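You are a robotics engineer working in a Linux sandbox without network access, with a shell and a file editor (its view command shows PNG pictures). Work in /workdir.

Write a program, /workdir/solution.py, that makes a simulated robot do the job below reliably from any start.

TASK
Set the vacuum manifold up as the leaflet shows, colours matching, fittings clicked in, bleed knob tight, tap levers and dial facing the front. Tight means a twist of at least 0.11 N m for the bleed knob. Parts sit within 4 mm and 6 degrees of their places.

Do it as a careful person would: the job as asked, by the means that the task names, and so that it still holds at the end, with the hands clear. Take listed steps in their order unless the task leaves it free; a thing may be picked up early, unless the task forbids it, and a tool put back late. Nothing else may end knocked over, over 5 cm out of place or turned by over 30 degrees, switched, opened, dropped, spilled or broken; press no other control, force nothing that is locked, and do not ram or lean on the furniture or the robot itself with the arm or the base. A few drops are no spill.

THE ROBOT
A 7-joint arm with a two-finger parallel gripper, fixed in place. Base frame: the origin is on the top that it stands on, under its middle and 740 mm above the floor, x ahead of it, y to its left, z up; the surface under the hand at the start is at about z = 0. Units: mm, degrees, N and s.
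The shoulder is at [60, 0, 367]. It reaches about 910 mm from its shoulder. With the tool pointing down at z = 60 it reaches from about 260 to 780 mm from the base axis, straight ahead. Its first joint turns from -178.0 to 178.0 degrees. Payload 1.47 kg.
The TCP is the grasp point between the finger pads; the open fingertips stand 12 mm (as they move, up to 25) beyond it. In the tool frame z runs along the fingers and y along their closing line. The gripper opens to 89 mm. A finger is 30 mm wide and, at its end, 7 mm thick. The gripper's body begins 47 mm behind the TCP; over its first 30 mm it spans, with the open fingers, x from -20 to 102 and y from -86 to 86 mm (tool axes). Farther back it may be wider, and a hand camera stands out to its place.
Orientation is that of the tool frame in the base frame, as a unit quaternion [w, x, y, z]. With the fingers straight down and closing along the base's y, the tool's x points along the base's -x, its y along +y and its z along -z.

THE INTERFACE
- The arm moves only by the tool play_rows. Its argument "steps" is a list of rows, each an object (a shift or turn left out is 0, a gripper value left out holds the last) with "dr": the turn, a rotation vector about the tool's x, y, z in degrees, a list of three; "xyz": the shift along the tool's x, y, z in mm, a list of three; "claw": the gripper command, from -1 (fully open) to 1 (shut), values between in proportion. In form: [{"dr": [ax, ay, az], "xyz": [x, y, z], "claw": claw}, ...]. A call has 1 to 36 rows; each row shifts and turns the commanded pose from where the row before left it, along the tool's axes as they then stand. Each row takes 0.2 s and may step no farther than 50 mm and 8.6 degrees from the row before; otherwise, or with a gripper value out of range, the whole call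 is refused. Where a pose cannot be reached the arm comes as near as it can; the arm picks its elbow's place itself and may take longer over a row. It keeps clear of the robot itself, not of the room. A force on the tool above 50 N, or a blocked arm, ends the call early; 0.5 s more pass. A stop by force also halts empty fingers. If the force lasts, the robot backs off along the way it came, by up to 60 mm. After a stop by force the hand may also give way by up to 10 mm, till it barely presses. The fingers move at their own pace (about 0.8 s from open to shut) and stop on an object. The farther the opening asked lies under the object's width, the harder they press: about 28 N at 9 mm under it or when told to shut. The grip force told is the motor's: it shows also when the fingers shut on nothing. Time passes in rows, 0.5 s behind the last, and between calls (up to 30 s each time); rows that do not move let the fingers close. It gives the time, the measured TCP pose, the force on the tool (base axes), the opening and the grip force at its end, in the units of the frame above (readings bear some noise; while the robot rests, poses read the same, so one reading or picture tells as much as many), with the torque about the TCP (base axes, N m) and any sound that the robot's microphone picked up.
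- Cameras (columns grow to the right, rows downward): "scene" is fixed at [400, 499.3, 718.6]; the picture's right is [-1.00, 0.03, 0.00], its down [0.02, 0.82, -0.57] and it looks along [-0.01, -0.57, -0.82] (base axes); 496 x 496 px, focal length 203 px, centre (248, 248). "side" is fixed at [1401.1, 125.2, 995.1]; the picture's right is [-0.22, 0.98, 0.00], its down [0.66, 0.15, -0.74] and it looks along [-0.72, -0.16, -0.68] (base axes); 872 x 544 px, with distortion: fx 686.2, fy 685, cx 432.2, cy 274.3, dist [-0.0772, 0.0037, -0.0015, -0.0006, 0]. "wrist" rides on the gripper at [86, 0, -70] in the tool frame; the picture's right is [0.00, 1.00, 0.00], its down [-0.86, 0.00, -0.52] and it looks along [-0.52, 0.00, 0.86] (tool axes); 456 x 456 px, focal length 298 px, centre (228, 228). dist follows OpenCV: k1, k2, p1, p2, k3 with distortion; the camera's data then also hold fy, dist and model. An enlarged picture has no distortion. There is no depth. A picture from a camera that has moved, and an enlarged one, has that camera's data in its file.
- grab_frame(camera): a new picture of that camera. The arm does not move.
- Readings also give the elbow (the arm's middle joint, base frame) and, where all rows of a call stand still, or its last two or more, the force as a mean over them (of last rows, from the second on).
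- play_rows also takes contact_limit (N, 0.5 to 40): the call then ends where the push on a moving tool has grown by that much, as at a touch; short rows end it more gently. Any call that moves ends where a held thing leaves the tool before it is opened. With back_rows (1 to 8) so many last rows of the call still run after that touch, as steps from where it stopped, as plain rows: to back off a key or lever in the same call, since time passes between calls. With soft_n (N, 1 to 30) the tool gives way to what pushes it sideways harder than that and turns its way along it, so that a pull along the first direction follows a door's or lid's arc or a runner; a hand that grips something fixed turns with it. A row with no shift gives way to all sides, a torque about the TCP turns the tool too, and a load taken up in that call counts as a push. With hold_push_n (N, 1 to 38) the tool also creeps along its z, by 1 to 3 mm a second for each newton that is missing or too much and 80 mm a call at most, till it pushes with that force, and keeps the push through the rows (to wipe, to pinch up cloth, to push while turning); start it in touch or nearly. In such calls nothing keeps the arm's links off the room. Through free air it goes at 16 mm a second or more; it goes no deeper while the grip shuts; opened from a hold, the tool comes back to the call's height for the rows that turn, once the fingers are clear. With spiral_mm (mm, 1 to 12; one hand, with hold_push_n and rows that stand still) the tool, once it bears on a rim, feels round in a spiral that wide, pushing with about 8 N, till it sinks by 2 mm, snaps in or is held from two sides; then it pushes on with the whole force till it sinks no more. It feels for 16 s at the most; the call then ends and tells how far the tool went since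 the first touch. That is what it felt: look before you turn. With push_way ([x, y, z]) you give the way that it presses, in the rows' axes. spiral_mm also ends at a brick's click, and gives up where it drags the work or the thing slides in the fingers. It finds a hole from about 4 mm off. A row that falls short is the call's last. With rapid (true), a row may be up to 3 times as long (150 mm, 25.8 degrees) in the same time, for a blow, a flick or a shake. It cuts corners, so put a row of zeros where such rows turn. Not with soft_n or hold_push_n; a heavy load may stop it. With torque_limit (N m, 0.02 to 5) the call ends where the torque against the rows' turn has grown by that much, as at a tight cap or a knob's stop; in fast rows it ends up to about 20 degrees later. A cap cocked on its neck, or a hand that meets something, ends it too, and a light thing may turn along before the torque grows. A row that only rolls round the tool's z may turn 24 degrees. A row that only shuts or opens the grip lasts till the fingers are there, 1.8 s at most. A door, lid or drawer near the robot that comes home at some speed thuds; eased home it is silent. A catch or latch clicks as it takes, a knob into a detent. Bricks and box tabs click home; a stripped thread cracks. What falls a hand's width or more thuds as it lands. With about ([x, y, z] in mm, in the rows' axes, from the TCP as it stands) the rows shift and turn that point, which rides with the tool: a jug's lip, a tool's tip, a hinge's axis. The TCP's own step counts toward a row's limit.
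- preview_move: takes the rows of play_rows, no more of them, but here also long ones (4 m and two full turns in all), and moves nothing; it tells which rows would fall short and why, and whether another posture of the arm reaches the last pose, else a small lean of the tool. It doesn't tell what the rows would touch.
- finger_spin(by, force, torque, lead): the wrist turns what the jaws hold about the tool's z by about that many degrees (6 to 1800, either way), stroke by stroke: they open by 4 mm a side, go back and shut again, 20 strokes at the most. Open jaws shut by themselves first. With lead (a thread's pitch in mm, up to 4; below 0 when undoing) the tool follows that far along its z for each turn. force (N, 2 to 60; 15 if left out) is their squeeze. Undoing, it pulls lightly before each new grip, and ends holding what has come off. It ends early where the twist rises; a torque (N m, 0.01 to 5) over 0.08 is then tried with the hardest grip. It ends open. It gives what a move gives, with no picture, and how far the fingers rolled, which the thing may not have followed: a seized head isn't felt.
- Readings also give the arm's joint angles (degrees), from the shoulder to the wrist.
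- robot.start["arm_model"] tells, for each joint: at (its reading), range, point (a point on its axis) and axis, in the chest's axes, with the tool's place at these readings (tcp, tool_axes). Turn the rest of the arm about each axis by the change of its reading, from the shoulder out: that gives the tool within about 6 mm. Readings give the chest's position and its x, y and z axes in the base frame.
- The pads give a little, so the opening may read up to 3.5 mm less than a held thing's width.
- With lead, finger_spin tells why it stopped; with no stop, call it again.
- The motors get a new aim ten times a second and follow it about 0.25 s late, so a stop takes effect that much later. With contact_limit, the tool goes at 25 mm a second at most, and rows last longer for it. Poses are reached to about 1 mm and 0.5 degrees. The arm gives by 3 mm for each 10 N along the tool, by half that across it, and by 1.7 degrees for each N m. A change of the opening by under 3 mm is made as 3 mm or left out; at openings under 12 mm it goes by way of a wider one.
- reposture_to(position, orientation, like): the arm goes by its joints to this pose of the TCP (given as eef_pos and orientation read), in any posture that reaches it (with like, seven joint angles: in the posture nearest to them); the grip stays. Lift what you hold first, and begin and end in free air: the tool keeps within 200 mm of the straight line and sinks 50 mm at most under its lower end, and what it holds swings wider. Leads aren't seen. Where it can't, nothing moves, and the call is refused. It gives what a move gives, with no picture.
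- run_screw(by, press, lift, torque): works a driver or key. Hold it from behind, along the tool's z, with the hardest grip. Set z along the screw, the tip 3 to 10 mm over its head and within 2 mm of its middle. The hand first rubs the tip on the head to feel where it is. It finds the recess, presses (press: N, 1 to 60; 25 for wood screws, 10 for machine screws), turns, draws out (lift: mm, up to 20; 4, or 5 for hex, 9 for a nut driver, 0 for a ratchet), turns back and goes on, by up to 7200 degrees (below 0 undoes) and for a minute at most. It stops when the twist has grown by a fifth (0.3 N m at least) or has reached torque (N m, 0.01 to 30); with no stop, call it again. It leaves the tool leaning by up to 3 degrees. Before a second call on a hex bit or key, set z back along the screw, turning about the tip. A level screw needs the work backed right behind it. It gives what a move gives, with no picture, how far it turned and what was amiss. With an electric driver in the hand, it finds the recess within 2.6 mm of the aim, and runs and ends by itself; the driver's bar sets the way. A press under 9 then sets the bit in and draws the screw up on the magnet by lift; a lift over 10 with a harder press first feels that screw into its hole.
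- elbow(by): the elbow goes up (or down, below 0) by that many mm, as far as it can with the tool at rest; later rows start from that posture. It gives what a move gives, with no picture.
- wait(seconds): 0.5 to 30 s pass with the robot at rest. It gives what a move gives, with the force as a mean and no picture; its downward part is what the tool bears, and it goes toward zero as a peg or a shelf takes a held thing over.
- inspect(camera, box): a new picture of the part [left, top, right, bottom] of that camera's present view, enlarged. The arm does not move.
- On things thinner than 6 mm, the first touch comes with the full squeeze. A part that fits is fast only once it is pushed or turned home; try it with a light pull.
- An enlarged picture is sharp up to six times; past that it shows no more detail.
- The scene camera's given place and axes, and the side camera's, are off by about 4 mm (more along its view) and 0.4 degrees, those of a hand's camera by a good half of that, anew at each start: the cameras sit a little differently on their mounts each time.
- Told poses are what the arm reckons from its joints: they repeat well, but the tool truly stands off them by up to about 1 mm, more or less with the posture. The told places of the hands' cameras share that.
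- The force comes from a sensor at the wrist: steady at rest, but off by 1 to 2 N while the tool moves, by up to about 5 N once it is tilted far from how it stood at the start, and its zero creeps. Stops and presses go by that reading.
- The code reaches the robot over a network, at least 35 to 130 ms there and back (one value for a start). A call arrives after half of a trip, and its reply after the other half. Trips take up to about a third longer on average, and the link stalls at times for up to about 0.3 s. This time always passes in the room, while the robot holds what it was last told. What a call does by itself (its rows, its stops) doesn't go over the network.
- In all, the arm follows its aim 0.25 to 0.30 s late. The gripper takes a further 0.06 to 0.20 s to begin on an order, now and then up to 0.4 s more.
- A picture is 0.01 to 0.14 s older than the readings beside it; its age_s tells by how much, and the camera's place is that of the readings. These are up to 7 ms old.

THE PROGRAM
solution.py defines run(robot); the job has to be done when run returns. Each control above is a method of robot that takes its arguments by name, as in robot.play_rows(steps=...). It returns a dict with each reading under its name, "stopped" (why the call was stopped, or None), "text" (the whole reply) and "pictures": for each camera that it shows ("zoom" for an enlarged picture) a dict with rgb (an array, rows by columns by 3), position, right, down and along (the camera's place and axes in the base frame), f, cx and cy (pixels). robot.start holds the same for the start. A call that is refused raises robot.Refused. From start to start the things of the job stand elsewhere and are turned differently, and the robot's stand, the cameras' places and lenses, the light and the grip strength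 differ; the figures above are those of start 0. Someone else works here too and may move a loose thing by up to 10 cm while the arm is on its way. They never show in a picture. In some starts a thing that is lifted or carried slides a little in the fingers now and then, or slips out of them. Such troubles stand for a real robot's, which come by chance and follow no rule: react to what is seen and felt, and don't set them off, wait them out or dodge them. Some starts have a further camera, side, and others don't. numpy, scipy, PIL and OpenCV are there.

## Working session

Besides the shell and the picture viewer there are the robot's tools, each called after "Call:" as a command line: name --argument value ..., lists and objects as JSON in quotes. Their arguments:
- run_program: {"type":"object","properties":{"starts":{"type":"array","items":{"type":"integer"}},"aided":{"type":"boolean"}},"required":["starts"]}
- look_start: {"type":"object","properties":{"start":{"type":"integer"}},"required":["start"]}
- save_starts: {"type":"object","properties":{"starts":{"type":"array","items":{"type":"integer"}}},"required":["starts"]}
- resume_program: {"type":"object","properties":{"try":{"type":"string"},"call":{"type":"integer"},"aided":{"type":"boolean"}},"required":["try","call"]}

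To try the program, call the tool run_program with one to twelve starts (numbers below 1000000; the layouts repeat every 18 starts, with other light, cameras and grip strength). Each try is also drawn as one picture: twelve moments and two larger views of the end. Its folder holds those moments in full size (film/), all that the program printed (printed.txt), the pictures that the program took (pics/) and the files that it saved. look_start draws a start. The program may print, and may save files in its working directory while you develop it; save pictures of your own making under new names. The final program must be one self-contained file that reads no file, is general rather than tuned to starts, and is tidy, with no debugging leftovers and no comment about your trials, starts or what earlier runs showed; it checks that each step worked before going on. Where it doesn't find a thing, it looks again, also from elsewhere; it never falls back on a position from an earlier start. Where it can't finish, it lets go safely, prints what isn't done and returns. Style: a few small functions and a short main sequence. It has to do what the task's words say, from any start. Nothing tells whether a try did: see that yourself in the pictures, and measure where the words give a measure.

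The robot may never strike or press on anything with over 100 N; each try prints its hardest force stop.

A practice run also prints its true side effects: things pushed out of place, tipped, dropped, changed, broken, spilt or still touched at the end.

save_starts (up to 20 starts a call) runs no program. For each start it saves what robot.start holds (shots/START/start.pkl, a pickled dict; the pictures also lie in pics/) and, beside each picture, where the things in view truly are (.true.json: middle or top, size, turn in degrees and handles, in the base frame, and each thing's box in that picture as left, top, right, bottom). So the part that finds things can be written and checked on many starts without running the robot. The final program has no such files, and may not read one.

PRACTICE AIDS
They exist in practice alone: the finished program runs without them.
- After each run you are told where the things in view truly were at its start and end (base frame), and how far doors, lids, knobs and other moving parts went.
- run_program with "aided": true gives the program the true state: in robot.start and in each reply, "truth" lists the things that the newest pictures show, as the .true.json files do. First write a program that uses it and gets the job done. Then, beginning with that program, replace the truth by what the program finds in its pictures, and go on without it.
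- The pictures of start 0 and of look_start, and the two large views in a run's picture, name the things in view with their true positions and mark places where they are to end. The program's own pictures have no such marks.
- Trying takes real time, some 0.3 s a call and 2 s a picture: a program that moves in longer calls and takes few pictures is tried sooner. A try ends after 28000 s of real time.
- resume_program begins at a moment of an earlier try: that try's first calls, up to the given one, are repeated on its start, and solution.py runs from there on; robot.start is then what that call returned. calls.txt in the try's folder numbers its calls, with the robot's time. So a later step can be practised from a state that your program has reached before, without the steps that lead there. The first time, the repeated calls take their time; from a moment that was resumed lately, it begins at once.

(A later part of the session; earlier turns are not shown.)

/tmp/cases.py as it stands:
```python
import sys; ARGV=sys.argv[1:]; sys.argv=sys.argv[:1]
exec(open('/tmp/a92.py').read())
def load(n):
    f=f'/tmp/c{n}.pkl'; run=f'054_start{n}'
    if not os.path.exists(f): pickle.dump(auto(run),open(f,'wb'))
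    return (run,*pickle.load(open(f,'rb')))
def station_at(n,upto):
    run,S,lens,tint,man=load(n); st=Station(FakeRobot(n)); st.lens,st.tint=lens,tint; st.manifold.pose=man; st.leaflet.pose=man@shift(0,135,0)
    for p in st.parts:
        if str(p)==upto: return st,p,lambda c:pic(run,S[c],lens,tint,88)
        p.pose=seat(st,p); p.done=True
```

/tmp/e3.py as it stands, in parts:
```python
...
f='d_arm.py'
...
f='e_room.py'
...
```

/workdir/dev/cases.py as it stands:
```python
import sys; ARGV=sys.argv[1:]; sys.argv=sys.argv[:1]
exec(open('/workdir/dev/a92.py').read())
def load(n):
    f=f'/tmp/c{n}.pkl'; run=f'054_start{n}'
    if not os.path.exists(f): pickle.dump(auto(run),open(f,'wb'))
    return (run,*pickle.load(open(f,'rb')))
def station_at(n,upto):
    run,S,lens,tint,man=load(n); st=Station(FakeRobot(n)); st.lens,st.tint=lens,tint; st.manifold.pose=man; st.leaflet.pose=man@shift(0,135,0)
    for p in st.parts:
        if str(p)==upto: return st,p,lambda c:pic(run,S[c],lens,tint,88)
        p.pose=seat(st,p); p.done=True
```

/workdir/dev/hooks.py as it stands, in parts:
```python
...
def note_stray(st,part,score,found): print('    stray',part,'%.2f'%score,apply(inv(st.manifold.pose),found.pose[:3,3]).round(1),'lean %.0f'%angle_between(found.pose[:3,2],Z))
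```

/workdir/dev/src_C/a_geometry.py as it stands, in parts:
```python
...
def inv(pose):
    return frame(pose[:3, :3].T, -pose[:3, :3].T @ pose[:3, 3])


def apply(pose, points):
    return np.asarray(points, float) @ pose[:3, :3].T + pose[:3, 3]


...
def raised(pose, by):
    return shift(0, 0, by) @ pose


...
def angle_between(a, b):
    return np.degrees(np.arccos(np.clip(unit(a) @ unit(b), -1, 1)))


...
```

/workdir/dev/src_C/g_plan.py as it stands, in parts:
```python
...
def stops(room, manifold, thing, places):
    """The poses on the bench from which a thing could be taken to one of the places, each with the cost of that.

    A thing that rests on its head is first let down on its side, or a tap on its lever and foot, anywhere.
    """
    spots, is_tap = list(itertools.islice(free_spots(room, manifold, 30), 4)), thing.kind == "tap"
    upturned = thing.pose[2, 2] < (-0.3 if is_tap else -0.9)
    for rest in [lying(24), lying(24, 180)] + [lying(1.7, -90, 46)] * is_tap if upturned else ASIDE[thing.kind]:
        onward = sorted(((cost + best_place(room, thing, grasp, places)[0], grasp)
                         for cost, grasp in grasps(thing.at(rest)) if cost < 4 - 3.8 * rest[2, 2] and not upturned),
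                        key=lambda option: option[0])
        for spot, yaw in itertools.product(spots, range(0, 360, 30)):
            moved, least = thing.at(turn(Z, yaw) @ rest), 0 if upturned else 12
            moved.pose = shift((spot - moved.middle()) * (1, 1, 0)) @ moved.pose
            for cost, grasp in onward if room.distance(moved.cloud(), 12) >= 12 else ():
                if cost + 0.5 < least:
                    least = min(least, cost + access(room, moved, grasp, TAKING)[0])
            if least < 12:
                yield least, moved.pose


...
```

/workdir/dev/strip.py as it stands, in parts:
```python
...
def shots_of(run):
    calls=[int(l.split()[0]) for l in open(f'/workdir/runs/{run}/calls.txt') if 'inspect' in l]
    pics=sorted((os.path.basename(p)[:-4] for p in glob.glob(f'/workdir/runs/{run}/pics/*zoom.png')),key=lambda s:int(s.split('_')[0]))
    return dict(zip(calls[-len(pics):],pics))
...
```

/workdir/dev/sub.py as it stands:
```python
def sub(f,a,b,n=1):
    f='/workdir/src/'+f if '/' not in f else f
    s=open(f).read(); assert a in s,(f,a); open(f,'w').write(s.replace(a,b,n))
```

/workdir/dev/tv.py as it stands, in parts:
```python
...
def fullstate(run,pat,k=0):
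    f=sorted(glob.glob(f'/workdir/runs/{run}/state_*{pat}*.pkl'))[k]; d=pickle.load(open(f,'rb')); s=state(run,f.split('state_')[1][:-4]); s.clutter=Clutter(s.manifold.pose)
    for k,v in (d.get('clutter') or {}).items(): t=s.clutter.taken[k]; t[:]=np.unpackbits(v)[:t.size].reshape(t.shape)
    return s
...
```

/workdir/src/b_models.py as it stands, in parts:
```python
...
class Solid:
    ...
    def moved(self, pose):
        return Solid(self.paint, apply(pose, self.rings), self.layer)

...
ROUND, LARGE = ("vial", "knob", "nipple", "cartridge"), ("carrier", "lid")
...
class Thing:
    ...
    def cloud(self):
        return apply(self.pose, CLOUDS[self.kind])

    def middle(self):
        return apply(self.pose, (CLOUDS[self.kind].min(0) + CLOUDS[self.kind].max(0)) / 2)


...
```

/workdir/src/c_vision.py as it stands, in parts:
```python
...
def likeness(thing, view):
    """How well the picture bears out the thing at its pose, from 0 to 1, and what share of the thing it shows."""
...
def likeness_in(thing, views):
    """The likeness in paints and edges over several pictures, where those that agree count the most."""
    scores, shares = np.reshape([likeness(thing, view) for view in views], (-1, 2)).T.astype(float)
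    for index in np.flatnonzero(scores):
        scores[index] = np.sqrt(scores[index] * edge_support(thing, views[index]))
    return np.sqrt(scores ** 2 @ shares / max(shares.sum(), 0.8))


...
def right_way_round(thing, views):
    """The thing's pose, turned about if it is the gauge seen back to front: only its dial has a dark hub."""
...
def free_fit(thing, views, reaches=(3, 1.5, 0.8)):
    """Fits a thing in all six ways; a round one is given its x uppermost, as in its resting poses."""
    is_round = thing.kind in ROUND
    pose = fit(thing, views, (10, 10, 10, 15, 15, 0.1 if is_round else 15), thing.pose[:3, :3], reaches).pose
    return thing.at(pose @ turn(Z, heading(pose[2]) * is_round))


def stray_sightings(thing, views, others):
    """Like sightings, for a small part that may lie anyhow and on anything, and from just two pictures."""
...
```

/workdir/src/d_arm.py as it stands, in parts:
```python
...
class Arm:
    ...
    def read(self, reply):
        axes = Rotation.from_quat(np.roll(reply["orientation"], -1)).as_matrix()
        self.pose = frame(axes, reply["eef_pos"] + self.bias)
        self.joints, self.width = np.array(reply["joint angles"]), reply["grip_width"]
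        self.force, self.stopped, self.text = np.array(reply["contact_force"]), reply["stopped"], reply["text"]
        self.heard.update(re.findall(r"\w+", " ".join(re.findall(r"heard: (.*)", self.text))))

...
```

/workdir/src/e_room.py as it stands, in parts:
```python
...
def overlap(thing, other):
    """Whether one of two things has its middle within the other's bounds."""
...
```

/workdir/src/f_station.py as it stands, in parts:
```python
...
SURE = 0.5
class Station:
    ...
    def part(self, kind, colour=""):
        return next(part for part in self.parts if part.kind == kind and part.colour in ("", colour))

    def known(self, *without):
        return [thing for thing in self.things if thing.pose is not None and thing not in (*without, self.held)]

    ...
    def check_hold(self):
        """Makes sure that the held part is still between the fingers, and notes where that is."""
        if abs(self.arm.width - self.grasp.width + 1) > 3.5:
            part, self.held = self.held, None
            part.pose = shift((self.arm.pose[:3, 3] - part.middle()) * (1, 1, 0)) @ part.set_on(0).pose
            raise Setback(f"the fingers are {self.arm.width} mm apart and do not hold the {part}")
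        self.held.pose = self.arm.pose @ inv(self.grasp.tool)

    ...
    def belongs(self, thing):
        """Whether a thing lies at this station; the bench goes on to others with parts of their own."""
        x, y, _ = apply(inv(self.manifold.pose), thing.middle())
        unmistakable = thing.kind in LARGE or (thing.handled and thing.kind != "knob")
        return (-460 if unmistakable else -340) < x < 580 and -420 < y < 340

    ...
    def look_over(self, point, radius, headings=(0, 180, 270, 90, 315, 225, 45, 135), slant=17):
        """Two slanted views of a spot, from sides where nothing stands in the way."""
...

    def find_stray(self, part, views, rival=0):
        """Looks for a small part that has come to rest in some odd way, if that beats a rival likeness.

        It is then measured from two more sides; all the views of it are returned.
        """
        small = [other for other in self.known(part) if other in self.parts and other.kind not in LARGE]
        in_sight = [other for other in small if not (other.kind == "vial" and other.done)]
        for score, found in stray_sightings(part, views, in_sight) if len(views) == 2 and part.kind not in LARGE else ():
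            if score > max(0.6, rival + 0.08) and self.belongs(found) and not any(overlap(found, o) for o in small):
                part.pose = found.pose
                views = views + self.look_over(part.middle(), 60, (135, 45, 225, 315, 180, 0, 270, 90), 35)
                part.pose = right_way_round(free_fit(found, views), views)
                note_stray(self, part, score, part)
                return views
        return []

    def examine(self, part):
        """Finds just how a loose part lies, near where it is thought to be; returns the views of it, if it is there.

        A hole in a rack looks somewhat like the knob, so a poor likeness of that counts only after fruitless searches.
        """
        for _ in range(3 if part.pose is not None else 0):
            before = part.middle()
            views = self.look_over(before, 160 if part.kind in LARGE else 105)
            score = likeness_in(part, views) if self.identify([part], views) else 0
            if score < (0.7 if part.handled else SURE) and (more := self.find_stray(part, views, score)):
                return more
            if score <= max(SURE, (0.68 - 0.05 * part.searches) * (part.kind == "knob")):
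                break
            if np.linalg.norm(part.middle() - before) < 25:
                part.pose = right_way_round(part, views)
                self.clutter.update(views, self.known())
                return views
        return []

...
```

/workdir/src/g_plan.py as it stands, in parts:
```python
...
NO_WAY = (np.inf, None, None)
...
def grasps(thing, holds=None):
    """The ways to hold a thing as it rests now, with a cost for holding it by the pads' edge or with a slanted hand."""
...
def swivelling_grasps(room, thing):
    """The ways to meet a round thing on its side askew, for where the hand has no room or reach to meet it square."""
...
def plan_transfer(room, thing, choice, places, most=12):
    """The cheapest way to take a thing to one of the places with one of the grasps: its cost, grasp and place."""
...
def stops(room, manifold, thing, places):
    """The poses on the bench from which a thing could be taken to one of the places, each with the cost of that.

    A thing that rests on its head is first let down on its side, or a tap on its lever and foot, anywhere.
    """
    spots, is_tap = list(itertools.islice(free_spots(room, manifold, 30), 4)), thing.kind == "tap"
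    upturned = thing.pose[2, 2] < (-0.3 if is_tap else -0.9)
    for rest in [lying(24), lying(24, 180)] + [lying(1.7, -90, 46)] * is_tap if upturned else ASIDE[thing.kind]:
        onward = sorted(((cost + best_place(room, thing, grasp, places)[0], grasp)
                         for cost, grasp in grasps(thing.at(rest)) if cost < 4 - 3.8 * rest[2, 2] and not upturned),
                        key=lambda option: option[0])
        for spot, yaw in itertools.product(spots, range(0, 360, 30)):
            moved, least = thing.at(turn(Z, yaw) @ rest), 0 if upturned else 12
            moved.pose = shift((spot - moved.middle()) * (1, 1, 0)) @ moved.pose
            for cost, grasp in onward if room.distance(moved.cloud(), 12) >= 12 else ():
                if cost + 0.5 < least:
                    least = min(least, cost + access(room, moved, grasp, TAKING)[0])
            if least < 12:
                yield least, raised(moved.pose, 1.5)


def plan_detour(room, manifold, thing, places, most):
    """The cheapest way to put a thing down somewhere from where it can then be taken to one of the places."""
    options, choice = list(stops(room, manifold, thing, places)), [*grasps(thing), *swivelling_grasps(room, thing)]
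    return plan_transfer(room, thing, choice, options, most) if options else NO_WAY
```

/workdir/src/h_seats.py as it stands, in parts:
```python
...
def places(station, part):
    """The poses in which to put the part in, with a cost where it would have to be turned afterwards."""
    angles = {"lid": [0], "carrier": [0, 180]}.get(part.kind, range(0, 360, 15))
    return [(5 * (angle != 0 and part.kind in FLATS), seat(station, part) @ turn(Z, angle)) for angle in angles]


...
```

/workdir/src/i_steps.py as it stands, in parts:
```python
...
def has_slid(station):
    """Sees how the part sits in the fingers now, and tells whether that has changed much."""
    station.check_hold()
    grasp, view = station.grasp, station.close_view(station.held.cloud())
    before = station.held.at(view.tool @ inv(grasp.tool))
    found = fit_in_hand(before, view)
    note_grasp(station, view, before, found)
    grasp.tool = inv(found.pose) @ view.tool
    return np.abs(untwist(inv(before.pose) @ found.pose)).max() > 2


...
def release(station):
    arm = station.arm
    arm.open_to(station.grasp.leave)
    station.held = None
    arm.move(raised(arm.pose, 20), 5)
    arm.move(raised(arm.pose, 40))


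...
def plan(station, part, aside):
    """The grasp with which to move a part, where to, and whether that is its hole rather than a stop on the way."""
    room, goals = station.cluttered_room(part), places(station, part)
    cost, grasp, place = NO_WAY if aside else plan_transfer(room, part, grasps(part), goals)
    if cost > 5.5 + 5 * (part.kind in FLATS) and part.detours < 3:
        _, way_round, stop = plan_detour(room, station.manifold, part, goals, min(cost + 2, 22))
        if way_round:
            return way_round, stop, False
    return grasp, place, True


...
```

```bash
cd /workdir; ls runs/058_start102 | head -80; grep -n -i "stray" runs/058_start102/printed.txt | head -30; sed -n 1,60p dev/hooks.py | grep -n -A12 "def note_stray"; grep -n -A12 "def note_stray" dev/hooks.py; cat dev/sub.py
```

```text
calls.txt
film
film.png
k0052_seen_knob.pkl
k0071_host_manifold.pkl
k0092_hover_knob.pkl
k0101_held_knob.pkl
k0118_host_manifold.pkl
k0137_hover_knob.pkl
k0148_held_knob.pkl
k0168_seen_knob.pkl
k0283_seen_knob.pkl
k0291_host_manifold.pkl
k0306_hover_nipple.pkl
k0316_held_nipple.pkl
k0338_seen_nipple.pkl
k0361_host_manifold.pkl
k0374_hover_nipple.pkl
k0382_held_nipple.pkl
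k0385_held_nipple.pkl
k0413_seen_nipple.pkl
k0436_seen_nipple.pkl
k0443_host_manifold.pkl
k0457_hover_gauge.pkl
k0468_held_gauge.pkl
k0491_seen_gauge.pkl
k0501_host_manifold.pkl
k0512_seen_gauge.pkl
k0630_host_manifold.pkl
k0644_seen_gauge.pkl
k0752_host_manifold.pkl
k0766_seen_gauge.pkl
k0897_host_manifold.pkl
k0922_seen_gauge.pkl
k1054_host_manifold.pkl
k1068_seen_gauge.pkl
k1172_host_manifold.pkl
k1186_seen_gauge.pkl
k1338_host_manifold.pkl
k1363_seen_gauge.pkl
k1511_host_manifold.pkl
k1545_host_manifold.pkl
k1565_host_manifold.pkl
k1582_host_manifold.pkl
k1599_host_lid.pkl
k1617_hover_red_tap.pkl
k1626_held_red_tap.pkl
k1641_seen_red_tap.pkl
k1655_host_lid.pkl
k1666_seen_red_tap.pkl
k1692_hover_red_tap.pkl
k1706_held_red_tap.pkl
k1721_host_lid.pkl
k1737_hover_red_tap.pkl
k1753_host_lid.pkl
k1767_hover_red_tap.pkl
k1783_host_lid.pkl
k1800_host_lid.pkl
k1817_host_lid.pkl
k1834_host_lid.pkl
k1851_host_lid.pkl
k1868_host_lid.pkl
k1885_host_lid.pkl
pics
printed.txt
solution.py
state_0043_knob.pkl
state_0148_knob_over.pkl
state_0283_nipple.pkl
state_0316_nipple_over.pkl
state_0385_nipple_over.pkl
state_0436_gauge.pkl
state_0468_gauge_over.pkl
state_1592_red_tap.pkl
state_1626_red_tap_over.pkl
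v001_knob_seen.jpg
v002_knob_seen.jpg
v003_knob_hover.jpg
v004_knob_held.jpg
v005_knob_hover.jpg
3:    stray knob 0.88 [ 62.3 -59.3  43. ] lean 106
28:    stray nipple 0.86 [-57.4 -61.1  33.1] lean 1
74:    stray gauge 0.61 [ 41.4 -52.2  -5.9] lean 16
87:    stray gauge 0.62 [ 40.5 -52.5  -7.7] lean 17
92:    stray gauge 0.67 [ 33.3 -41.8  23.9] lean 27
96:    stray gauge 0.75 [ 15.9 -38.1  25.7] lean 7
74:def note_stray(st,part,score,found): print('    stray',part,'%.2f'%score,apply(inv(st.manifold.pose),found.pose[:3,3]).round(1),'lean %.0f'%angle_between(found.pose[:3,2],Z))
def sub(f,a,b,n=1):
    f='/workdir/src/'+f if '/' not in f else f
    s=open(f).read(); assert a in s,(f,a); open(f,'w').write(s.replace(a,b,n))
```

```bash
cd /workdir; cat dev/a92.py; cat /tmp/t2.py; cat src/e_room.py
```

```text
__name__='x'
exec(open('/workdir/dev/kview.py').read().split("if __name__")[0]); exec(open('/workdir/dev/recal.py').read()); exec(open('/workdir/dev/strip.py').read().split("if __name__")[0])
def auto(run):
    S=shots_of(run); c=sorted(S); quads=[a for a in c if all(a+k in S for k in range(4))]
    singles=[a for a in c if a-1 not in S and a+1 not in S]; first=singles[0]; q=[a for a in quads if a<first]; end=min(a for a in quads if a>first)
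    N=lambda a:int(S[a].split('_')[0])
    return S,*recal(run,N(q[-2]),N(q[-1]),[N(a) for a in singles if a<end])
if len(sys.argv)>1:
  run='054_start92'; S,lens,tint,man=auto(run)
  for n in (1366,1431):
    v=pic(run,S[n],lens,tint,17); print(n,'tool in manifold frame\n',(inv(man)@v.tool).round(2)[:3],'slant',slant(v.tool))
  for n in (1357,1421):
    v=pic(run,S[n],lens,tint,30); print(n,'slant',slant(v.tool))
exec(open('/tmp/cases.py').read())
ims=[]
for n,name,pairs in ((96,'knob',((406,413),(419,424),(424,429),(398,402))),(102,'knob',((420,424),(430,434))),(87,'nipple',((630,636),(642,647))),(93,'yellow cartridge',((1287,1294),(1320,1326),(1335,1338)))):
    st,k,P=station_at(n,name); k.handled=True
    for a,b in pairs:
        vs=[P(a),P(b)]; t0=time.time()
        u=sightings(k,vs,st.known(k),st.belongs); t1=time.time()
        r=stray_sightings(k,vs,[t for t in st.known(k) if t in st.parts and t.kind not in (*LARGE,'vial')])
        D=lambda r:[(round(float(s),2),*apply(inv(st.manifold.pose),t.pose[:3,3]).round().astype(int).tolist(),round(float(angle_between(t.pose[:3,2],Z)))) for s,t in r[:3]]
        print(n,a,b,'usual %.1fs'%(t1-t0),D(u),'\n      stray %.1fs'%(time.time()-t1),len(r),D(r))
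        for v in vs: ims.append(cv2.resize(overlay(v,[t for s,t in r[:1]]),(260,260),interpolation=cv2.INTER_AREA))
mont(ims,'/tmp/m.png',6,None)

# ---------------------------------------------------------------- keeping clear

CORNERS = np.array(list(itertools.product((0, 1), repeat=3)))


def hand_floor(pose, opening):
    """The height of the hand's lowest point."""
    corners = hand_boxes(opening)[:, np.arange(3), CORNERS].reshape(-1, 3)
    return pose[2, 3] + (corners[:, [0, 2]] @ pose[2, [0, 2]] - np.abs(corners[:, 1] * pose[2, 1])).min()


def hand_gap(pose, opening, points, most=6):
    """The least distance between the hand and the points, up to most; below 0 where they are inside it."""
    local = np.float32(pose[:3, :3].T) @ (points.T - np.float32(pose[:3, 3:]))
    local[1] = np.abs(local[1])
    for boxes in np.split(hand_boxes(opening), (2, 5, 7, 9)):
        low, high = np.float32(boxes[:, :, :1].min(0) - most), np.float32(boxes[:, :, 1:].max(0) + most)
        near = local[:, ((local > low) & (local < high)).all(0)]
        if near.size:
            beyond = np.maximum(boxes[:, :, :1] - near, near - boxes[:, :, 1:])
            most = min(most, (np.linalg.norm(np.maximum(beyond, 0), axis=1) + np.minimum(beyond.max(1), 0)).min())
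        if most < 0:
            break
    return most


def overlap(thing, other):
    """Whether one of two things has its middle within the other's bounds."""
    for a, b in ((thing, other), (other, thing)):
        middle = apply(inv(b.pose), a.middle())
        if ((middle > CLOUDS[b.kind].min(0) - 2) & (middle < CLOUDS[b.kind].max(0) + 2)).all():
            return True
    return False


class Clutter:
    """A map of whatever else stands on the bench: low where it is grey like the racks, else up to a vial's height."""

    LEVELS = {RACK_TOP: (4, 11, RACK_TOP), 35: (28, 35), 55: (45, 60)}

    def __init__(self, origin):
        grid = np.stack(np.meshgrid(np.arange(-440, 560, 2), np.arange(-380, 280, 2), 0), -1)
        self.cells = apply(origin, grid[:, :, 0])
        self.taken = {level: np.zeros(self.cells.shape[:2], bool) for level in self.LEVELS}

    def update(self, views, known):
        masks = [cv2.dilate(silhouettes(known, view), disc(6 * view.f / view.eye[2])) for view in views]
        for level, taken in self.taken.items():
            seen, strange, free = np.zeros((3, *taken.shape), bool)
            for view, mask in zip(views, masks):
                pixels = view.project(self.cells + level * Z)
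                shown = view.shows(self.cells.reshape(-1, 3) + level * Z).reshape(taken.shape)
                lower = ("bench", "metal", "black") if level > RACK_TOP else ("bench",)
                clear = sum(view.match(paint, pixels) for paint in lower) > 0.5
                seen |= shown
                free |= shown & clear
                strange |= shown & (lookup(mask, pixels) == 0)
            taken[seen] = cv2.morphologyEx(np.uint8(strange & ~free), cv2.MORPH_OPEN, np.ones((3, 3)))[seen]

    def points(self):
        return [self.cells[taken] + z * Z for level, taken in self.taken.items() for z in self.LEVELS[level]]


class Room:
    """The obstacles around the hand, as points."""

    def __init__(self, arm, things, clutter=(), tried=()):
        self.arm, self.tried = arm, tried
        self.points = np.concatenate([thing.cloud() for thing in things] + list(clutter))
        self.barred = np.r_[self.points, CLOUDS["keep-out"]]
        self.tree = cKDTree(self.points)
        self.nearby, self.costs = {}, {}

    def around(self, pose):
        cell = tuple(np.round(apply(pose, (0, 0, -120)) / 40))
        if cell not in self.nearby:
            near = np.linalg.norm(self.barred - 40 * np.array(cell), axis=1) < 240
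            self.nearby[cell] = np.asfortranarray(self.barred[near], np.float32)
        return self.nearby[cell]

    def gap(self, pose, opening, most=6):
        return hand_gap(pose, opening, self.around(pose), most)

    def distance(self, points, most):
        return min(self.tree.query(points, distance_upper_bound=most)[0].min(), most)

    def arm_fits(self, joints):
        _, points, _ = self.arm.reckon(joints)
        links = np.r_[np.linspace(points[1], points[3], 5)[2:], np.linspace(points[3], points[4], 7), points[6:]]
        return self.distance(links, 80) >= 80 and links[:, 2].min() > 80

    def posture(self, pose, near=None):
        joints = self.arm.posture(pose, near)
        return joints if joints is not None and self.arm_fits(joints) else None

    def passes(self, joints, opening, load):
        """Whether the arm, with the load's points in its hand, is well clear of everything on the bench."""
        pose = self.arm.reckon(joints)[0]
        carried = apply(pose, load)
        return (min(hand_floor(pose, opening), carried[:, 2].min()) > 84 and self.gap(pose, opening, 12) >= 12
                and self.distance(carried, 12) >= 12 and self.arm_fits(joints))

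    def way_out(self, opening, load):
        """The nearest pose, level with the hand, from which its load can be lifted past the robot's plate."""
        plate = SHAPES["keep-out"][0].rings[0, :, :2]
        for distance, angle in itertools.product(range(0, 130, 10), range(0, 360, 30)):
            way = [shift(k * turn(Z, angle)[:3, 0]) @ self.arm.pose for k in range(0, distance + 1, 5)]
            footprint = apply(way[-1], load)[:, :2]
            if not ((footprint > plate.min(0)) & (footprint < plate.max(0))).all(1).any():
                poses = way[1:] + [raised(way[-1], height) for height in range(10, 100, 10)]
                if not distance or all(self.gap(pose, opening) > 0.5 and self.distance(apply(pose, load), 3) >= 3
                                       and self.posture(pose, self.arm.joints) is not None for pose in poses):
                    return way[-1]
        raise Setback("there is no way out from under the robot's plate")

    def route(self, goal, opening, load, near):
        """The lowest way up, across and down to a pose: how far to rise first, and the posture to go down from."""
        last = self.arm.posture(goal, near)
        for height in (100, 130, 160, 200, 250, 300, 360, 420) if last is not None else ():
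            rise = height - self.arm.pose[2, 3]
            first = self.arm.posture(raised(self.arm.pose, rise), self.arm.joints) if rise > 4 else self.arm.joints
            over = self.arm.posture(raised(goal, max(0, height - goal[2, 3])), last)
            if first is not None and over is not None:
                way = np.linspace(first, over, int(np.abs(over - first).max() / 3) + 2)
                if all(self.passes(joints, opening, load) for joints in way):
                    return rise * (rise > 4), over
        raise Setback("there is no clear way to go")
```

```bash
cd /workdir; sed -n 1,4p runs/058_start102/printed.txt | cut -c1-200; sed -n 24,30p runs/058_start102/printed.txt | cut -c1-200; sed -n 60,100p runs/058_start102/printed.txt | cut -c1-200; grep -n -A14 "def fullstate" dev/*.py | head -30; grep -n -A8 "def pic\b\|def pic(" dev/*.py | head -30; python3 - <<'E'
exec(open('/workdir/dev/cases.py').read())
S=shots_of('058_start102'); c=[n-413 for n in sorted(S) if n>413]
singles=[a for a in c if a-1 not in c and a+1 not in c]
print(singles)
E
```

```text
missing []
    seen [0.3 4.5 4.  8.1 0.1 0. ] lik 0.28 2
    stray knob 0.88 [ 62.3 -59.3  43. ] lean 106
Setback: the knob does not stand in its hole.
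    down [ 9.   3.4 10.4] F [-2.6  1.2  0. ] w 9.2 row 4: touch
    probe went 6.0 dF 0.5
  hemmed False
    seen [ 1.   3.3  4.6  6.5 -0.7  0. ] lik 0.34 2
    stray nipple 0.86 [-57.4 -61.1  33.1] lean 1
Setback: the nipple does not stand in its hole.
  (setback at #346)
  hemmed False
    seen [ -2.9   2.1   2.9   1.3  -2.8 144.3] lik 0.40 2
Setback: the gauge is not seen in its hole.
  (setback at #491)
  host manifold [ 0.7 -0.1 -0.4] lik 0.54 2
    seen [ -3.6   1.9   2.1   3.2   0.4 134.1] lik 0.43 2
Setback: the gauge is nowhere to be seen.
  (setback at #621)
  host manifold [ 0.2 -1.9 -0.1] lik 0.53 2
    seen [ -4.1   3.2   3.2   3.5   0.3 136.6] lik 0.44 2
Setback: the gauge is nowhere to be seen.
  (setback at #743)
  host manifold [-0.4 -0.2 -0. ] lik 0.54 2
    seen [ -3.8   1.1   3.7   2.5   3.  136.3] lik 0.39 2
    stray gauge 0.61 [ 41.4 -52.2  -5.9] lean 16
Setback: the fingers cannot get at the gauge.
  (setback at #887)
  host manifold [1.9 0.7 0. ] lik 0.53 2
    seen [ -7.4   1.7   2.2   7.7   4.4 122.4] lik 0.41 2
Setback: the gauge is nowhere to be seen.
  (setback at #1045)
  host manifold [-1.7 -0.7 -0. ] lik 0.54 2
    seen [ -4.6   3.2   2.9  -0.6   4.1 -60.7] lik 0.38 2
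Setback: the gauge is nowhere to be seen.
  (setback at #1163)
  host manifold [0.1 0.  0. ] lik 0.55 2
    seen [ -3.1   1.6   3.3   0.5   1.7 137.6] lik 0.39 2
    stray gauge 0.62 [ 40.5 -52.5  -7.7] lean 17
Setback: the fingers cannot get at the gauge.
  (setback at #1328)
  host manifold [ 1.5  0.6 -0. ] lik 0.54 2
    seen [ -5.7   2.8   2.8   6.9   1.4 125.7] lik 0.40 2
    stray gauge 0.67 [ 33.3 -41.8  23.9] lean 27
Setback: the fingers cannot get at the gauge.
  (setback at #1501)
  host manifold [-0.2  0.1  0. ] lik 0.54 2
    stray gauge 0.75 [ 15.9 -38.1  25.7] lean 7
Setback: the fingers cannot get at the gauge.
  (setback at #1535)
  host manifold [ 0.4 -0.1  0. ] lik 0.53 2
Setback: the fingers cannot get at the gauge.
dev/tv.py:40:def fullstate(run,pat,k=0):
dev/tv.py-41-    f=sorted(glob.glob(f'/workdir/runs/{run}/state_*{pat}*.pkl'))[k]; d=pickle.load(open(f,'rb')); s=state(run,f.split('state_')[1][:-4]); s.clutter=Clutter(s.manifold.pose)
dev/tv.py-42-    for k,v in (d.get('clutter') or {}).items(): t=s.clutter.taken[k]; t[:]=np.unpackbits(v)[:t.size].reshape(t.shape)
dev/tv.py-43-    return s
dev/tv.py-44-def clutmap(s,k=1):
dev/tv.py-45-    im=np.zeros((330,500,3),np.uint8)
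dev/tv.py-46-    for i,l in enumerate(s.clutter.taken): im[...,i]=255*s.clutter.taken[l]
dev/tv.py-47-    for t in s.known():
dev/tv.py-48-        q=np.round((apply(inv(s.manifold.pose),t.cloud())[:,:2]+(440,380))/2).astype(int); q=q[(q>=0).all(1)&(q<(500,330)).all(1)]; im[q[:,1],q[:,0]]=np.maximum(im[q[:,1],q[:,0]],70)
dev/tv.py-49-    return cv2.resize(im[::-1],None,fx=k,fy=k,interpolation=cv2.INTER_NEAREST)
dev/tv.py-50-def shots(run,a,b):
dev/tv.py-51-    "names of the zoom pictures taken in calls a..b"
dev/tv.py-52-    calls=[int(l.split()[0]) for l in open(f'/workdir/runs/{run}/calls.txt') if 'inspect' in l]
dev/tv.py-53-    names=sorted((f.split('/')[-1][:-4] for f in glob.glob(f'/workdir/runs/{run}/pics/*zoom.png')),key=lambda n:int(n.split('_')[0]))
dev/tv.py-54-    return [n for c,n in zip(calls,names) if a<=c<=b]
dev/tv.py:20:def pic(run,name,lens=CAMERA,tint=np.array([-.11,-.08]),opening=88):
dev/tv.py-21-    from PIL import Image
dev/tv.py-22-    d=json.load(open(f'/workdir/runs/{run}/pics/{name}.json')); d['rgb']=np.array(Image.open(f'/workdir/runs/{run}/pics/{name}.png').convert('RGB'))
dev/tv.py-23-    return mk([d],tint,lens,opening)
dev/tv.py-24-def state(run,pat):
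dev/tv.py-25-    d=pickle.load(open(sorted(glob.glob(f'/workdir/runs/{run}/state_*{pat}*.pkl'))[0],'rb')); s=Station(FakeRobot(run.split('start')[1])); s.lens,s.tint=d['lens'],d['tint']
dev/tv.py-26-    for t,a,b in zip(s.things,d['poses'],d['done']): t.pose,t.done=a,b
dev/tv.py-27-    if d['held'] is not None: s.held,s.grasp=s.things[d['held']],Grasp(**d['grasp'])
dev/tv.py-28-    s.n=d['n']; return s
[48, 52, 57, 61, 67, 71, 75, 82, 92, 101, 113, 118, 122, 127, 137, 148, 163, 168, 279, 283, 288, 291, 295, 299, 306, 316, 333, 338, 341, 346, 355, 361, 365, 369, 374, 382, 385, 408, 413, 431, 436, 440, 443, 447, 452, 457, 468, 486, 491, 498, 501, 508, 512, 579, 583, 586, 590, 595, 600, 606, 611, 616, 621, 627, 630, 640, 644, 702, 711, 716, 721, 727, 732, 737, 743, 749, 752, 762, 766, 834, 842, 847, 852, 858, 863, 868, 874, 883, 887, 893, 897, 901, 908, 918, 922, 938, 943, 973, 978, 1005, 1014, 1019, 1024, 1030, 1035, 1040, 1045, 1051, 1054, 1064, 1068, 1123, 1131, 1136, 1141, 1147, 1152, 1157, 1163, 1169, 1172, 1182, 1186, 1219, 1223, 1250, 1254, 1264, 1268, 1281, 1285, 1290, 1295, 1301, 1306, 1311, 1316, 1324, 1328, 1334, 1338, 1342, 1349, 1359, 1363, 1406, 1410, 1441, 1446, 1459, 1467, 1472, 1477, 1483, 1488, 1496, 1501, 1507, 1511, 1515, 1522, 1531, 1535, 1541, 1545, 1549, 1556, 1562, 1565, 1569, 1573, 1579, 1582, 1586, 1590, 1596, 1599, 1605, 1610, 1617, 1626, 1635, 1641, 1651, 1655, 1660, 1666, 1682, 1688, 1692, 1706, 1718, 1721, 1725, 1729, 1737, 1750, 1753, 1756, 1761, 1767, 1780, 1783, 1786, 1791, 1797, 1800, 1804, 1808, 1814, 1817, 1821, 1825, 1831, 1834, 1838, 1842, 1848, 1851, 1855, 1859, 1865, 1868, 1872, 1876, 1882, 1885, 1889, 1893]
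```

```bash
cd /workdir; cat > /tmp/t11.py <<'E'
exec(open('/workdir/dev/cases.py').read())
R='058_start102'; S=shots_of(R)
st=fullstate(R,'0436_gauge'); P=lambda c:pic(R,S[c+413],st.lens,st.tint,88)
D=lambda s,t:(round(float(s),2),*apply(inv(st.manifold.pose),t.pose[:3,3]).round().astype(int).tolist(),round(float(angle_between(t.pose[:3,2],Z))))
def one(name,a,b,c=None,d=None,hide=()):
    k=st.part(*name); k.handled=True
    vs=[P(a),P(b)]
    oth=[t for t in st.known(k) if t in st.parts and t.kind not in (*LARGE,'vial')]
    r=stray_sightings(k,vs,oth)
    out=[D(*x) for x in r[:2]]
    if r and c:
        more=[P(c),P(d)]; f=free_fit(r[0][1],vs+more); out.append(('confirm',[round(float(likeness_in(f,[v])),2) for v in vs+more],D(likeness_in(f,more),f),'minz %.0f'%f.cloud()[:,2].min()))
    print(name,a,b,out,flush=True)
import multiprocessing as mp
jobs=[(('knob',),48,52,57,61),(('nipple',),333,338,341,346)]+[(('gauge',),*q) for q in ((868,874,883,887),(1311,1316,1324,1328),(1483,1488,1496,1501),(1515,1522,1531,1535))]
for nm in (('knob',),('nipple',),('tap','yellow'),('tap','blue'),('cartridge','blue'),('cartridge','yellow'),('vial','yellow')):
    for a,b in ((579,583),(586,590),(595,600),(606,611),(616,621)): jobs.append((nm,a,b))
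with mp.Pool(4) as p: p.starmap(one,jobs)
E
nproc; OMP_NUM_THREADS=1 timeout 500 python3 -u /tmp/t11.py
```

```text
2Traceback (most recent call last):
  File "/tmp/t11.py", line 18, in <module>
    with mp.Pool(4) as p: p.starmap(one,jobs)
                          ~~~~~~~~~^^^^^^^^^^
    return self._map_async(func, iterable, starmapstar, chunksize).get()
           ~~~~~~~~~~~~~~~~~~~~~~~~~~~~~~~~~~~~~~~~~~~~~~~~~~~~~~~~~~~^^
    raise self._value
    put(task)
    ~~~^^^^^^
    self._send_bytes(_ForkingPickler.dumps(obj))
                     ~~~~~~~~~~~~~~~~~~~~~^^^^^
    cls(buf, protocol).dump(obj)
    ~~~~~~~~~~~~~~~~~~~~~~~^^^^^
_pickle.PicklingError: Can't pickle <function one at 0x7f95deeacb80>: attribute lookup one on x failed
```

```bash
cd /workdir; sed -i '$d' /tmp/t11.py; cat >> /tmp/t11.py <<'E'
for j in jobs[int(ARGV[0])::2]: one(*j)
E
export OMP_NUM_THREADS=1; (timeout 300 python3 -u /tmp/t11.py 0 > /tmp/o0.txt 2>&1 &  timeout 300 python3 -u /tmp/t11.py 1 > /tmp/o1.txt 2>&1; wait); sort /tmp/o0.txt /tmp/o1.txt
```

```text
('cartridge', 'blue') 579 583 [(0.13, 169, -9, 114, 141), (0.13, 100, 11, 96, 75)]
('cartridge', 'blue') 586 590 [(0.31, -4, -12, 141, 125), (0.29, -49, 6, 48, 127)]
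('cartridge', 'blue') 595 600 [(0.38, 85, 26, 80, 52), (0.36, 117, -34, 114, 97)]
('cartridge', 'blue') 606 611 [(0.84, -6, 39, 7, 91), (0.84, -6, 39, 7, 91)]
('cartridge', 'blue') 616 621 [(0.3, -27, -42, 36, 12), (0.3, -17, -35, 37, 14)]
('cartridge', 'yellow') 579 583 []
('cartridge', 'yellow') 586 590 [(0.28, -68, -33, 104, 75), (0.28, -23, -13, 153, 162)]
('cartridge', 'yellow') 595 600 [(0.34, 34, -79, 45, 123), (0.32, 32, -80, 38, 108)]
('cartridge', 'yellow') 606 611 [(0.31, -32, -37, 87, 56), (0.27, -70, 28, 117, 88)]
('cartridge', 'yellow') 616 621 [(0.36, -37, 30, 92, 51), (0.34, -10, 21, 160, 143)]
('gauge',) 1311 1316 [(0.62, 40, -54, -8, 17), (0.52, 22, -49, -9, 16), ('confirm', [0.62, 0.62, 0.21, 0.26], (0.24, 40, -54, -8, 17), 'minz -9')]
('gauge',) 1483 1488 [(0.67, 32, -41, 22, 22), (0.61, 29, -52, 8, 7), ('confirm', [0.66, 0.58, 0.33, 0.23], (0.28, 35, -43, 24, 27), 'minz 22')]
('gauge',) 1515 1522 [(0.75, 15, -41, 25, 9), (0.43, 34, -52, 25, 97), ('confirm', [0.8, 0.74, 0.18, 0.15], (0.17, 17, -39, 26, 7), 'minz 25')]
('gauge',) 868 874 [(0.61, 41, -54, -5, 16), (0.53, 33, -46, 16, 13), ('confirm', [0.6, 0.6, 0.21, 0.3], (0.26, 41, -54, -6, 16), 'minz -7')]
('knob',) 48 52 [(0.87, 64, -62, 43, 105), (0.87, 64, -62, 43, 106), ('confirm', [0.89, 0.89, 0.91, 0.91], (0.91, 64, -62, 43, 106), 'minz 23')]
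('knob',) 579 583 [(0.65, 244, -20, 46, 168), (0.6, 248, -19, 31, 143)]
('knob',) 586 590 [(0.38, 35, -25, 21, 93), (0.37, 35, -25, 21, 92)]
('knob',) 595 600 [(0.38, 34, -21, 18, 116), (0.35, 34, -21, 21, 115)]
('knob',) 606 611 [(0.16, -37, 1, 133, 141), (0.15, -37, 2, 132, 139)]
('knob',) 616 621 [(0.28, 26, -47, 9, 78), (0.25, 26, -52, 12, 88)]
('nipple',) 333 338 [(0.85, -55, -63, 33, 1), (0.84, -55, -63, 33, 1), ('confirm', [0.87, 0.86, 0.86, 0.8], (0.83, -56, -63, 33, 1), 'minz 33')]
('nipple',) 579 583 [(0.6, 243, -21, 49, 176), (0.58, 244, -21, 47, 176)]
('nipple',) 586 590 [(0.75, -67, -67, 21, 2), (0.74, -67, -67, 21, 2)]
('nipple',) 595 600 [(0.37, 32, -12, 0, 55), (0.25, 41, -55, 36, 133)]
('nipple',) 606 611 [(0.83, -64, -66, 21, 1), (0.83, -64, -66, 21, 1)]
('nipple',) 616 621 [(0.31, -39, -19, 101, 50), (0.16, -26, 3, 130, 150)]
('tap', 'blue') 579 583 [(0.84, 246, -126, 9, 1), (0.8, 246, -126, 9, 1)]
('tap', 'blue') 586 590 [(0.15, 3, -73, 76, 87), (0.15, 46, -75, 66, 87)]
('tap', 'blue') 595 600 [(0.25, -7, -74, 94, 116), (0.24, 60, 4, 106, 91)]
('tap', 'blue') 606 611 [(0.28, -99, 137, 20, 81), (0.25, -103, 136, 28, 110)]
('tap', 'blue') 616 621 [(0.23, 91, 128, 50, 105), (0.23, 82, -22, 122, 105)]
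('tap', 'yellow') 579 583 [(0.87, 243, -21, 9, 0), (0.87, 243, -21, 9, 0)]
('tap', 'yellow') 586 590 [(0.21, -17, -9, 100, 67), (0.2, -57, 2, 102, 74)]
('tap', 'yellow') 595 600 [(0.43, 38, -60, 26, 103), (0.43, 39, -58, 27, 106)]
('tap', 'yellow') 606 611 [(0.23, -34, -21, 122, 102), (0.23, -36, 18, 122, 102)]
('tap', 'yellow') 616 621 [(0.31, -30, -25, 116, 101), (0.31, 38, -35, 47, 154)]
('vial', 'yellow') 579 583 [(0.45, 247, -25, 14, 18), (0.38, 241, 8, 37, 100)]
('vial', 'yellow') 586 590 [(0.28, -28, -19, 147, 154), (0.25, 36, -71, -1, 75)]
('vial', 'yellow') 595 600 [(0.34, 35, -3, 10, 74), (0.34, 32, 3, 10, 92)]
('vial', 'yellow') 606 611 [(0.35, -32, -33, 95, 66), (0.34, 25, -67, 60, 147)]
('vial', 'yellow') 616 621 [(0.41, -6, 15, 148, 137), (0.41, -33, 26, 98, 58)]
```

```bash
cd /workdir; python3 - <<'E'
exec(open('/workdir/dev/sub.py').read())
s=open('src/f_station.py').read()
a=s.index('    def find_stray'); b=s.index('    def examine')
s=s[:a]+'''    def find_stray(self, part, views, rival=0):
        """Looks for a small part that has come to rest in some odd way, if that beats a rival likeness.

        It counts only if it is seen from two more sides too; then all the views of it are returned.
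        """
        if len(views) != 2 or part.kind in LARGE:
            return []
        small = [other for other in self.known(part) if other in self.parts and other.kind not in LARGE]
        in_sight = [other for other in small if not (other.kind == "vial" and other.done)]
        for score, found in stray_sightings(part, views, in_sight):
            if score > max(0.6, rival + 0.08) and self.belongs(found) and not any(overlap(found, o) for o in small):
                more = self.look_over(found.middle(), 60, (135, 45, 225, 315, 180, 0, 270, 90), 35)
                found = free_fit(found, views + more)
                note_stray(self, part, likeness_in(found, more), found)
                if likeness_in(found, more) < SURE:
                    break
                part.pose = right_way_round(found, views + more)
                return views + more
        return []

'''+s[b:]
open('src/f_station.py','w').write(s)
sub('g_plan.py','yield least, raised(moved.pose, 1.5)','yield least, moved.pose')
sub('g_plan.py','''    """The cheapest way to put a thing down somewhere from where it can then be taken to one of the places."""
    options, choice = list(stops(room, manifold, thing, places)), [*grasps(thing), *swivelling_grasps(room, thing)]
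    return plan_transfer(room, thing, choice, options, most) if options else NO_WAY
''','''    """The cheapest grasp and stop on the bench from where a thing can then be taken to one of the places.

    Where the fingers would reach the bench first, the thing may be let go just above it.
    """
    options = [(cost, raised(stop, 1.5)) for cost, stop in stops(room, manifold, thing, places)]
    choice = [*grasps(thing), *swivelling_grasps(room, thing)]
    _, grasp, stop = plan_transfer(room, thing, choice, options, most) if options else NO_WAY
    return grasp, raised(stop, -1.5) if grasp else None
''')
sub('i_steps.py','_, way_round, stop = plan_detour','way_round, stop = plan_detour')
sub('i_steps.py','''    station.check_hold()
    release(station)


def back_off''','''    station.check_hold()
    station.held.pose = place
    release(station)


def back_off''')
E
grep -n "plan_detour" src/* dev/hooks.py dev/full.py dev/again.py; cat dev/final.sh; cat /tmp/r.py; cat dev/again.py; cat dev/full.py; cat src/d_arm.py
```

```text
src/g_plan.py:203:def plan_detour(room, manifold, thing, places, most):
src/i_steps.py:192:        way_round, stop = plan_detour(room, station.manifold, part, goals, min(cost + 2, 22))
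#!/bin/bash
# builds the clean solution.py: src without the note*() hook lines
cd /workdir; python3 - <<'P'
import glob,re,ast
s='\n\n\n'.join(open(f).read().strip('\n') for f in sorted(glob.glob('src/*.py')))+'\n'
s=re.sub(r'(?m)^ +note(_\w+)?\(.*\n','',s)
ast.parse(s); open('solution.py','w').write(s)
P
wc -l solution.py; grep -n "note[_(]" solution.py
STOP='red tap'
def PRE(st,part):
    a=st.arm; a.open_to(37.6); a.move(raised(a.pose,20),5); a.move(raised(a.pose,40)); a.open_to(88)
MISS={'nipple':(9,2,0),'gauge':(-9,0,0),'tap':(0,-4.5,0)}
plain_enters=enters
def enters(station,place,aside):
    kind=station.held.kind
    if kind in MISS:
        off=station.manifold.pose[:3,:3]@np.array(MISS.pop(kind),float); print('  MISSING ON PURPOSE')
        station.arm.move(shift(off)@raised(place@station.grasp.tool,SEATS[kind][2]+5),5,contact_limit=7); lower(station,place)
        if kind!='tap': print('  hemmed',station.arm.hemmed_in())
        return True
    return plain_enters(station,place,aside)
def begin(robot):
    p=Proxy(robot); p.start=dict(robot.start,arm_model=MODEL,pictures={'wrist':{'f':FOCAL}})
    st=Station(p); st.lens,st.tint=LENS,TINT; st.manifold.pose=MAN; st.leaflet.pose=MAN@shift(0,135,0)
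    for part in st.parts:
        part.pose=seat(st,part); part.handled=True
        if str(part)==UPTO: break
        part.done=True
    PRE(st,part)
    views=st.survey()
    st.leaflet.pose=fit(st.leaflet,views,(40,30,.05,.02,.02,5),reaches=(70,50,30,20,10,5,2)).pose
    st.identify([q for q in st.parts if q.pose is None],views); st.clutter=Clutter(MAN); st.clutter.update(views,st.known())
    print('missing',[str(q) for q in st.parts if q.pose is None]); return st
def run(robot):
    import traceback
    st=begin(robot); t0=time.time(); out=[]; setbacks=[]
    global back_off
    plain=back_off
    def back_off(s): setbacks.append(s.arm.robot.n); print('  (setback at #%d)'%s.arm.robot.n); plain(s)
    try:
        if st.manifold.pose is None: persist(st,Station.take_stock,tries=3)
        for part in st.parts:
            if not part.done and (host(st,part) is st.manifold or host(st,part).done) and str(part) not in globals().get('SKIP',()):
                save(st,str(part))
                if not persist(st,advance,part,tries=20): print('FAILED',part); out.append(str(part)); part.done=False
                if str(part)==globals().get('STOP') or len(out)>3: break
                if time.time()-t0>5400: out.append('TIME after '+str(part)); break
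    except Exception: traceback.print_exc(file=__import__('sys').stdout); out.append('CRASH')
    plain(st); print('.'*3000+f'calls {st.arm.robot.n} real {time.time()-t0:.0f} cpu {time.process_time():.0f} setbacks {len(setbacks)} failed',out)

# ---------------------------------------------------------------- the arm

class Arm:
    """The robot's controls in terms of poses, its latest readings, and its kinematics."""

    def __init__(self, robot):
        self.robot = robot
        model = robot.start["arm_model"]
        chest = frame(np.transpose(robot.start["chest axes"]), robot.start["chest position"])
        self.limits, self.rest = np.array(model["range"]), np.array(model["at"])
        self.points, self.axes = apply(chest, model["point"]), unit(model["axis"]) @ chest[:3, :3].T
        self.rest_tool = chest @ frame(np.transpose(model["tool_axes"]), model["tcp"])
        self.shoulder = self.points[1]
        self.heard, self.bias, self.pushed = set(), np.zeros(3), 0
        self.read(robot.start)

    def read(self, reply):
        axes = Rotation.from_quat(np.roll(reply["orientation"], -1)).as_matrix()
        self.pose = frame(axes, reply["eef_pos"] + self.bias)
        self.joints, self.width = np.array(reply["joint angles"]), reply["grip_width"]
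        self.force, self.stopped, self.text = np.array(reply["contact_force"]), reply["stopped"], reply["text"]
        self.heard.update(re.findall(r"\w+", " ".join(re.findall(r"heard: (.*)", self.text))))

    def align(self, tool):
        """Brings the readings into line with the tool's place as the camera's data give it."""
        self.bias += (tool - self.pose)[:3, 3]
        self.pose = frame(self.pose[:3, :3], tool[:3, 3])

    def clicked(self):
        return bool(self.heard & {"snap", "click"})

    def call(self, control, **arguments):
        try:
            self.read(getattr(self.robot, control)(**arguments))
        except self.robot.Refused as refusal:
            raise Setback(f"{control} was refused: {refusal}") from None

    def reckon(self, joints):
        """The tool's pose, and a point on each joint's axis and its direction, at these joint angles."""
        turns = Rotation.from_rotvec(self.axes * (joints - self.rest)[:, None], degrees=True).as_matrix()
        motion, points, axes = np.eye(4), [], []
        for point, axis, turned in zip(self.points, self.axes, turns):
            points.append(apply(motion, point))
            axes.append(motion[:3, :3] @ axis)
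            motion = motion @ frame(turned, point - turned @ point)
        return motion @ self.rest_tool, np.array(points), np.array(axes)

    def posture(self, pose, near=None):
        """Joint angles, elbow up, that reach the pose with some travel to spare; None if there are none."""
        out = apply(pose, (0, 0, -245)) - self.shoulder
        if np.linalg.norm(out) > 730:
            return None
        if near is None:
            level = swing(pose[:3, 2], -Z) @ pose
            near = (heading(out), 20, 0, 90, 0, 70, wrap(heading(out) - heading(level[:3, 0])))
        joints = np.array(near, float)
        for count in range(40):
            tool, points, axes = self.reckon(joints)
            miss = np.r_[pose[:3, 3] - tool[:3, 3], 4 * untwist(pose @ inv(tool))[3:]]
            slopes = np.c_[np.radians(np.cross(axes, tool[:3, 3] - points)), 4 * axes].T
            pull = -joints * (0, 0, 0.5, 0, 0.1, 0, 0) * max(0, 1 - count / 20)
            step = pull + slopes.T @ np.linalg.solve(slopes @ slopes.T + 1e-3 * np.eye(6), miss - slopes @ pull)
            joints += step / max(1, np.abs(step).max() / 20)
            if np.abs(step).max() < 0.3 and np.abs(miss).max() < 0.5:
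                spare = (10, 10, 10, 2, 10, 10, 10)
                within = (joints > self.limits[:, 0] + spare) & (joints < self.limits[:, 1] - spare)
                return joints if within.all() and joints[3] > 20 else None
        return None

    def rows(self, goal, pace):
        change = untwist(inv(self.pose) @ goal)
        count = int(max(np.linalg.norm(change[:3]) / pace, np.linalg.norm(change[3:]) / 8)) + 1
        return [{"xyz": (change[:3] @ twist(change * i / count)[:3, :3] / count).tolist(),
                 "dr": (change[3:] / count).tolist()} for i in range(count)]

    def play(self, rows, **options):
        """Plays any number of rows. Tells whether they ran without a stop."""
        for first in range(0, len(rows), 36):
            self.call("play_rows", steps=rows[first:first + 36], **options)
            if self.stopped:
                return False
        return True

    def slide(self, goal, pace=30, **options):
        """Goes straight to a pose, by so many mm a row. Tells whether it got there."""
        return self.play(self.rows(goal, pace), **options) and np.linalg.norm((self.pose - goal)[:3, 3]) < 12

    def move(self, goal, pace=30, **options):
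        if not self.slide(goal, pace, **options):
            raise Setback(f"the hand was held up ({self.stopped or 'out of reach'})")

    def sweep(self, joints):
        """Goes evenly in all joints to a posture; where the robot finds no way of its own, by straight steps."""
        for between in np.linspace(self.joints, joints, int(np.abs(joints - self.joints).max() / 50) + 2)[1:]:
            pose = self.reckon(between)[0]
            try:
                self.call("reposture_to", position=pose[:3, 3].tolist(), like=between.tolist(),
                          orientation=np.roll(Rotation.from_matrix(pose[:3, :3]).as_quat(), 1).tolist())
            except Setback:
                for step in np.linspace(self.joints, between, 6)[1:]:
                    self.move(self.reckon(step)[0])
            if self.stopped:
                raise Setback(f"the arm was held up ({self.stopped})")

    def open_to(self, width):
        self.call("play_rows", steps=[{"claw": float(np.clip((44.6 - width) / 45, -1, 1))}])

    def nudge(self, *steps):
        """Shifts the tool by these steps along the base's axes."""
        return self.play([{"xyz": (step @ self.pose[:3, :3]).tolist()} for step in steps])

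    def downward(self):
        """The way to aim for a push straight down: under load the arm gives outward."""
        return -Z - 0.5 * unit((self.pose[:3, 3] - self.shoulder) * (1, 1, 0))

    def press(self, force, depth=12, aside=(0, 0, 0)):
        """Presses down till a click, a force or a depth, and eases off again. Returns how far the tool sank.

        Each step steers the tool back to its line, or to so much beside that.
        """
        start, rest, sent, gone = self.pose, self.force, np.zeros(3), np.zeros(3)
        for _ in range(24):
            load = self.force - rest
            self.pushed = load[2]
            if self.clicked() or load[2] > force or -gone[2] > depth:
                break
            step = 2.2 * self.downward() + np.clip(aside - gone + 0.6 * load, -2, 2) * (1, 1, 0)
            if not self.nudge(step):
                return -gone[2]
            sent, gone = sent + step, (self.pose - start)[:3, 3]
            note_press(self, rest, sent, gone)
        self.nudge(*[(gone - sent) / 4] * 4)
        note_press(self, rest, None, (self.pose - start)[:3, 3])
        return -gone[2]

    def hemmed_in(self):
        """Pushes gently to and fro along the closing line, and tells whether that meets resistance both ways."""
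        line = unit(self.pose[:3, 1] * (1, 1, 0))
        self.nudge(3 * line)
        pose, force = self.pose, self.force
        self.nudge(-3 * line, -3 * line)
        went, resistance = (pose - self.pose)[:3, 3] @ line, (self.force - force) @ line
        self.nudge(3 * line)
        note_probe(went, resistance)
        return went < 4 and resistance > 2.5

    def rub(self):
        """Circles twice under a growing light push, so that a part slips off an edge. Returns how far the tool sank."""
        start = self.pose
        path = np.array([k / 6 * self.downward() + 1.7 * (0 < k < 18) * turn(Z, 45 * k)[:3, 0] for k in range(19)])
        if self.nudge(*np.diff(path, axis=0)):
            note_press(self, 0, path[-1], (self.pose - start)[:3, 3])
            self.nudge(*[((self.pose - start)[:3, 3] - path[-1]) / 2] * 2)
        return (start - self.pose)[2, 3]
```

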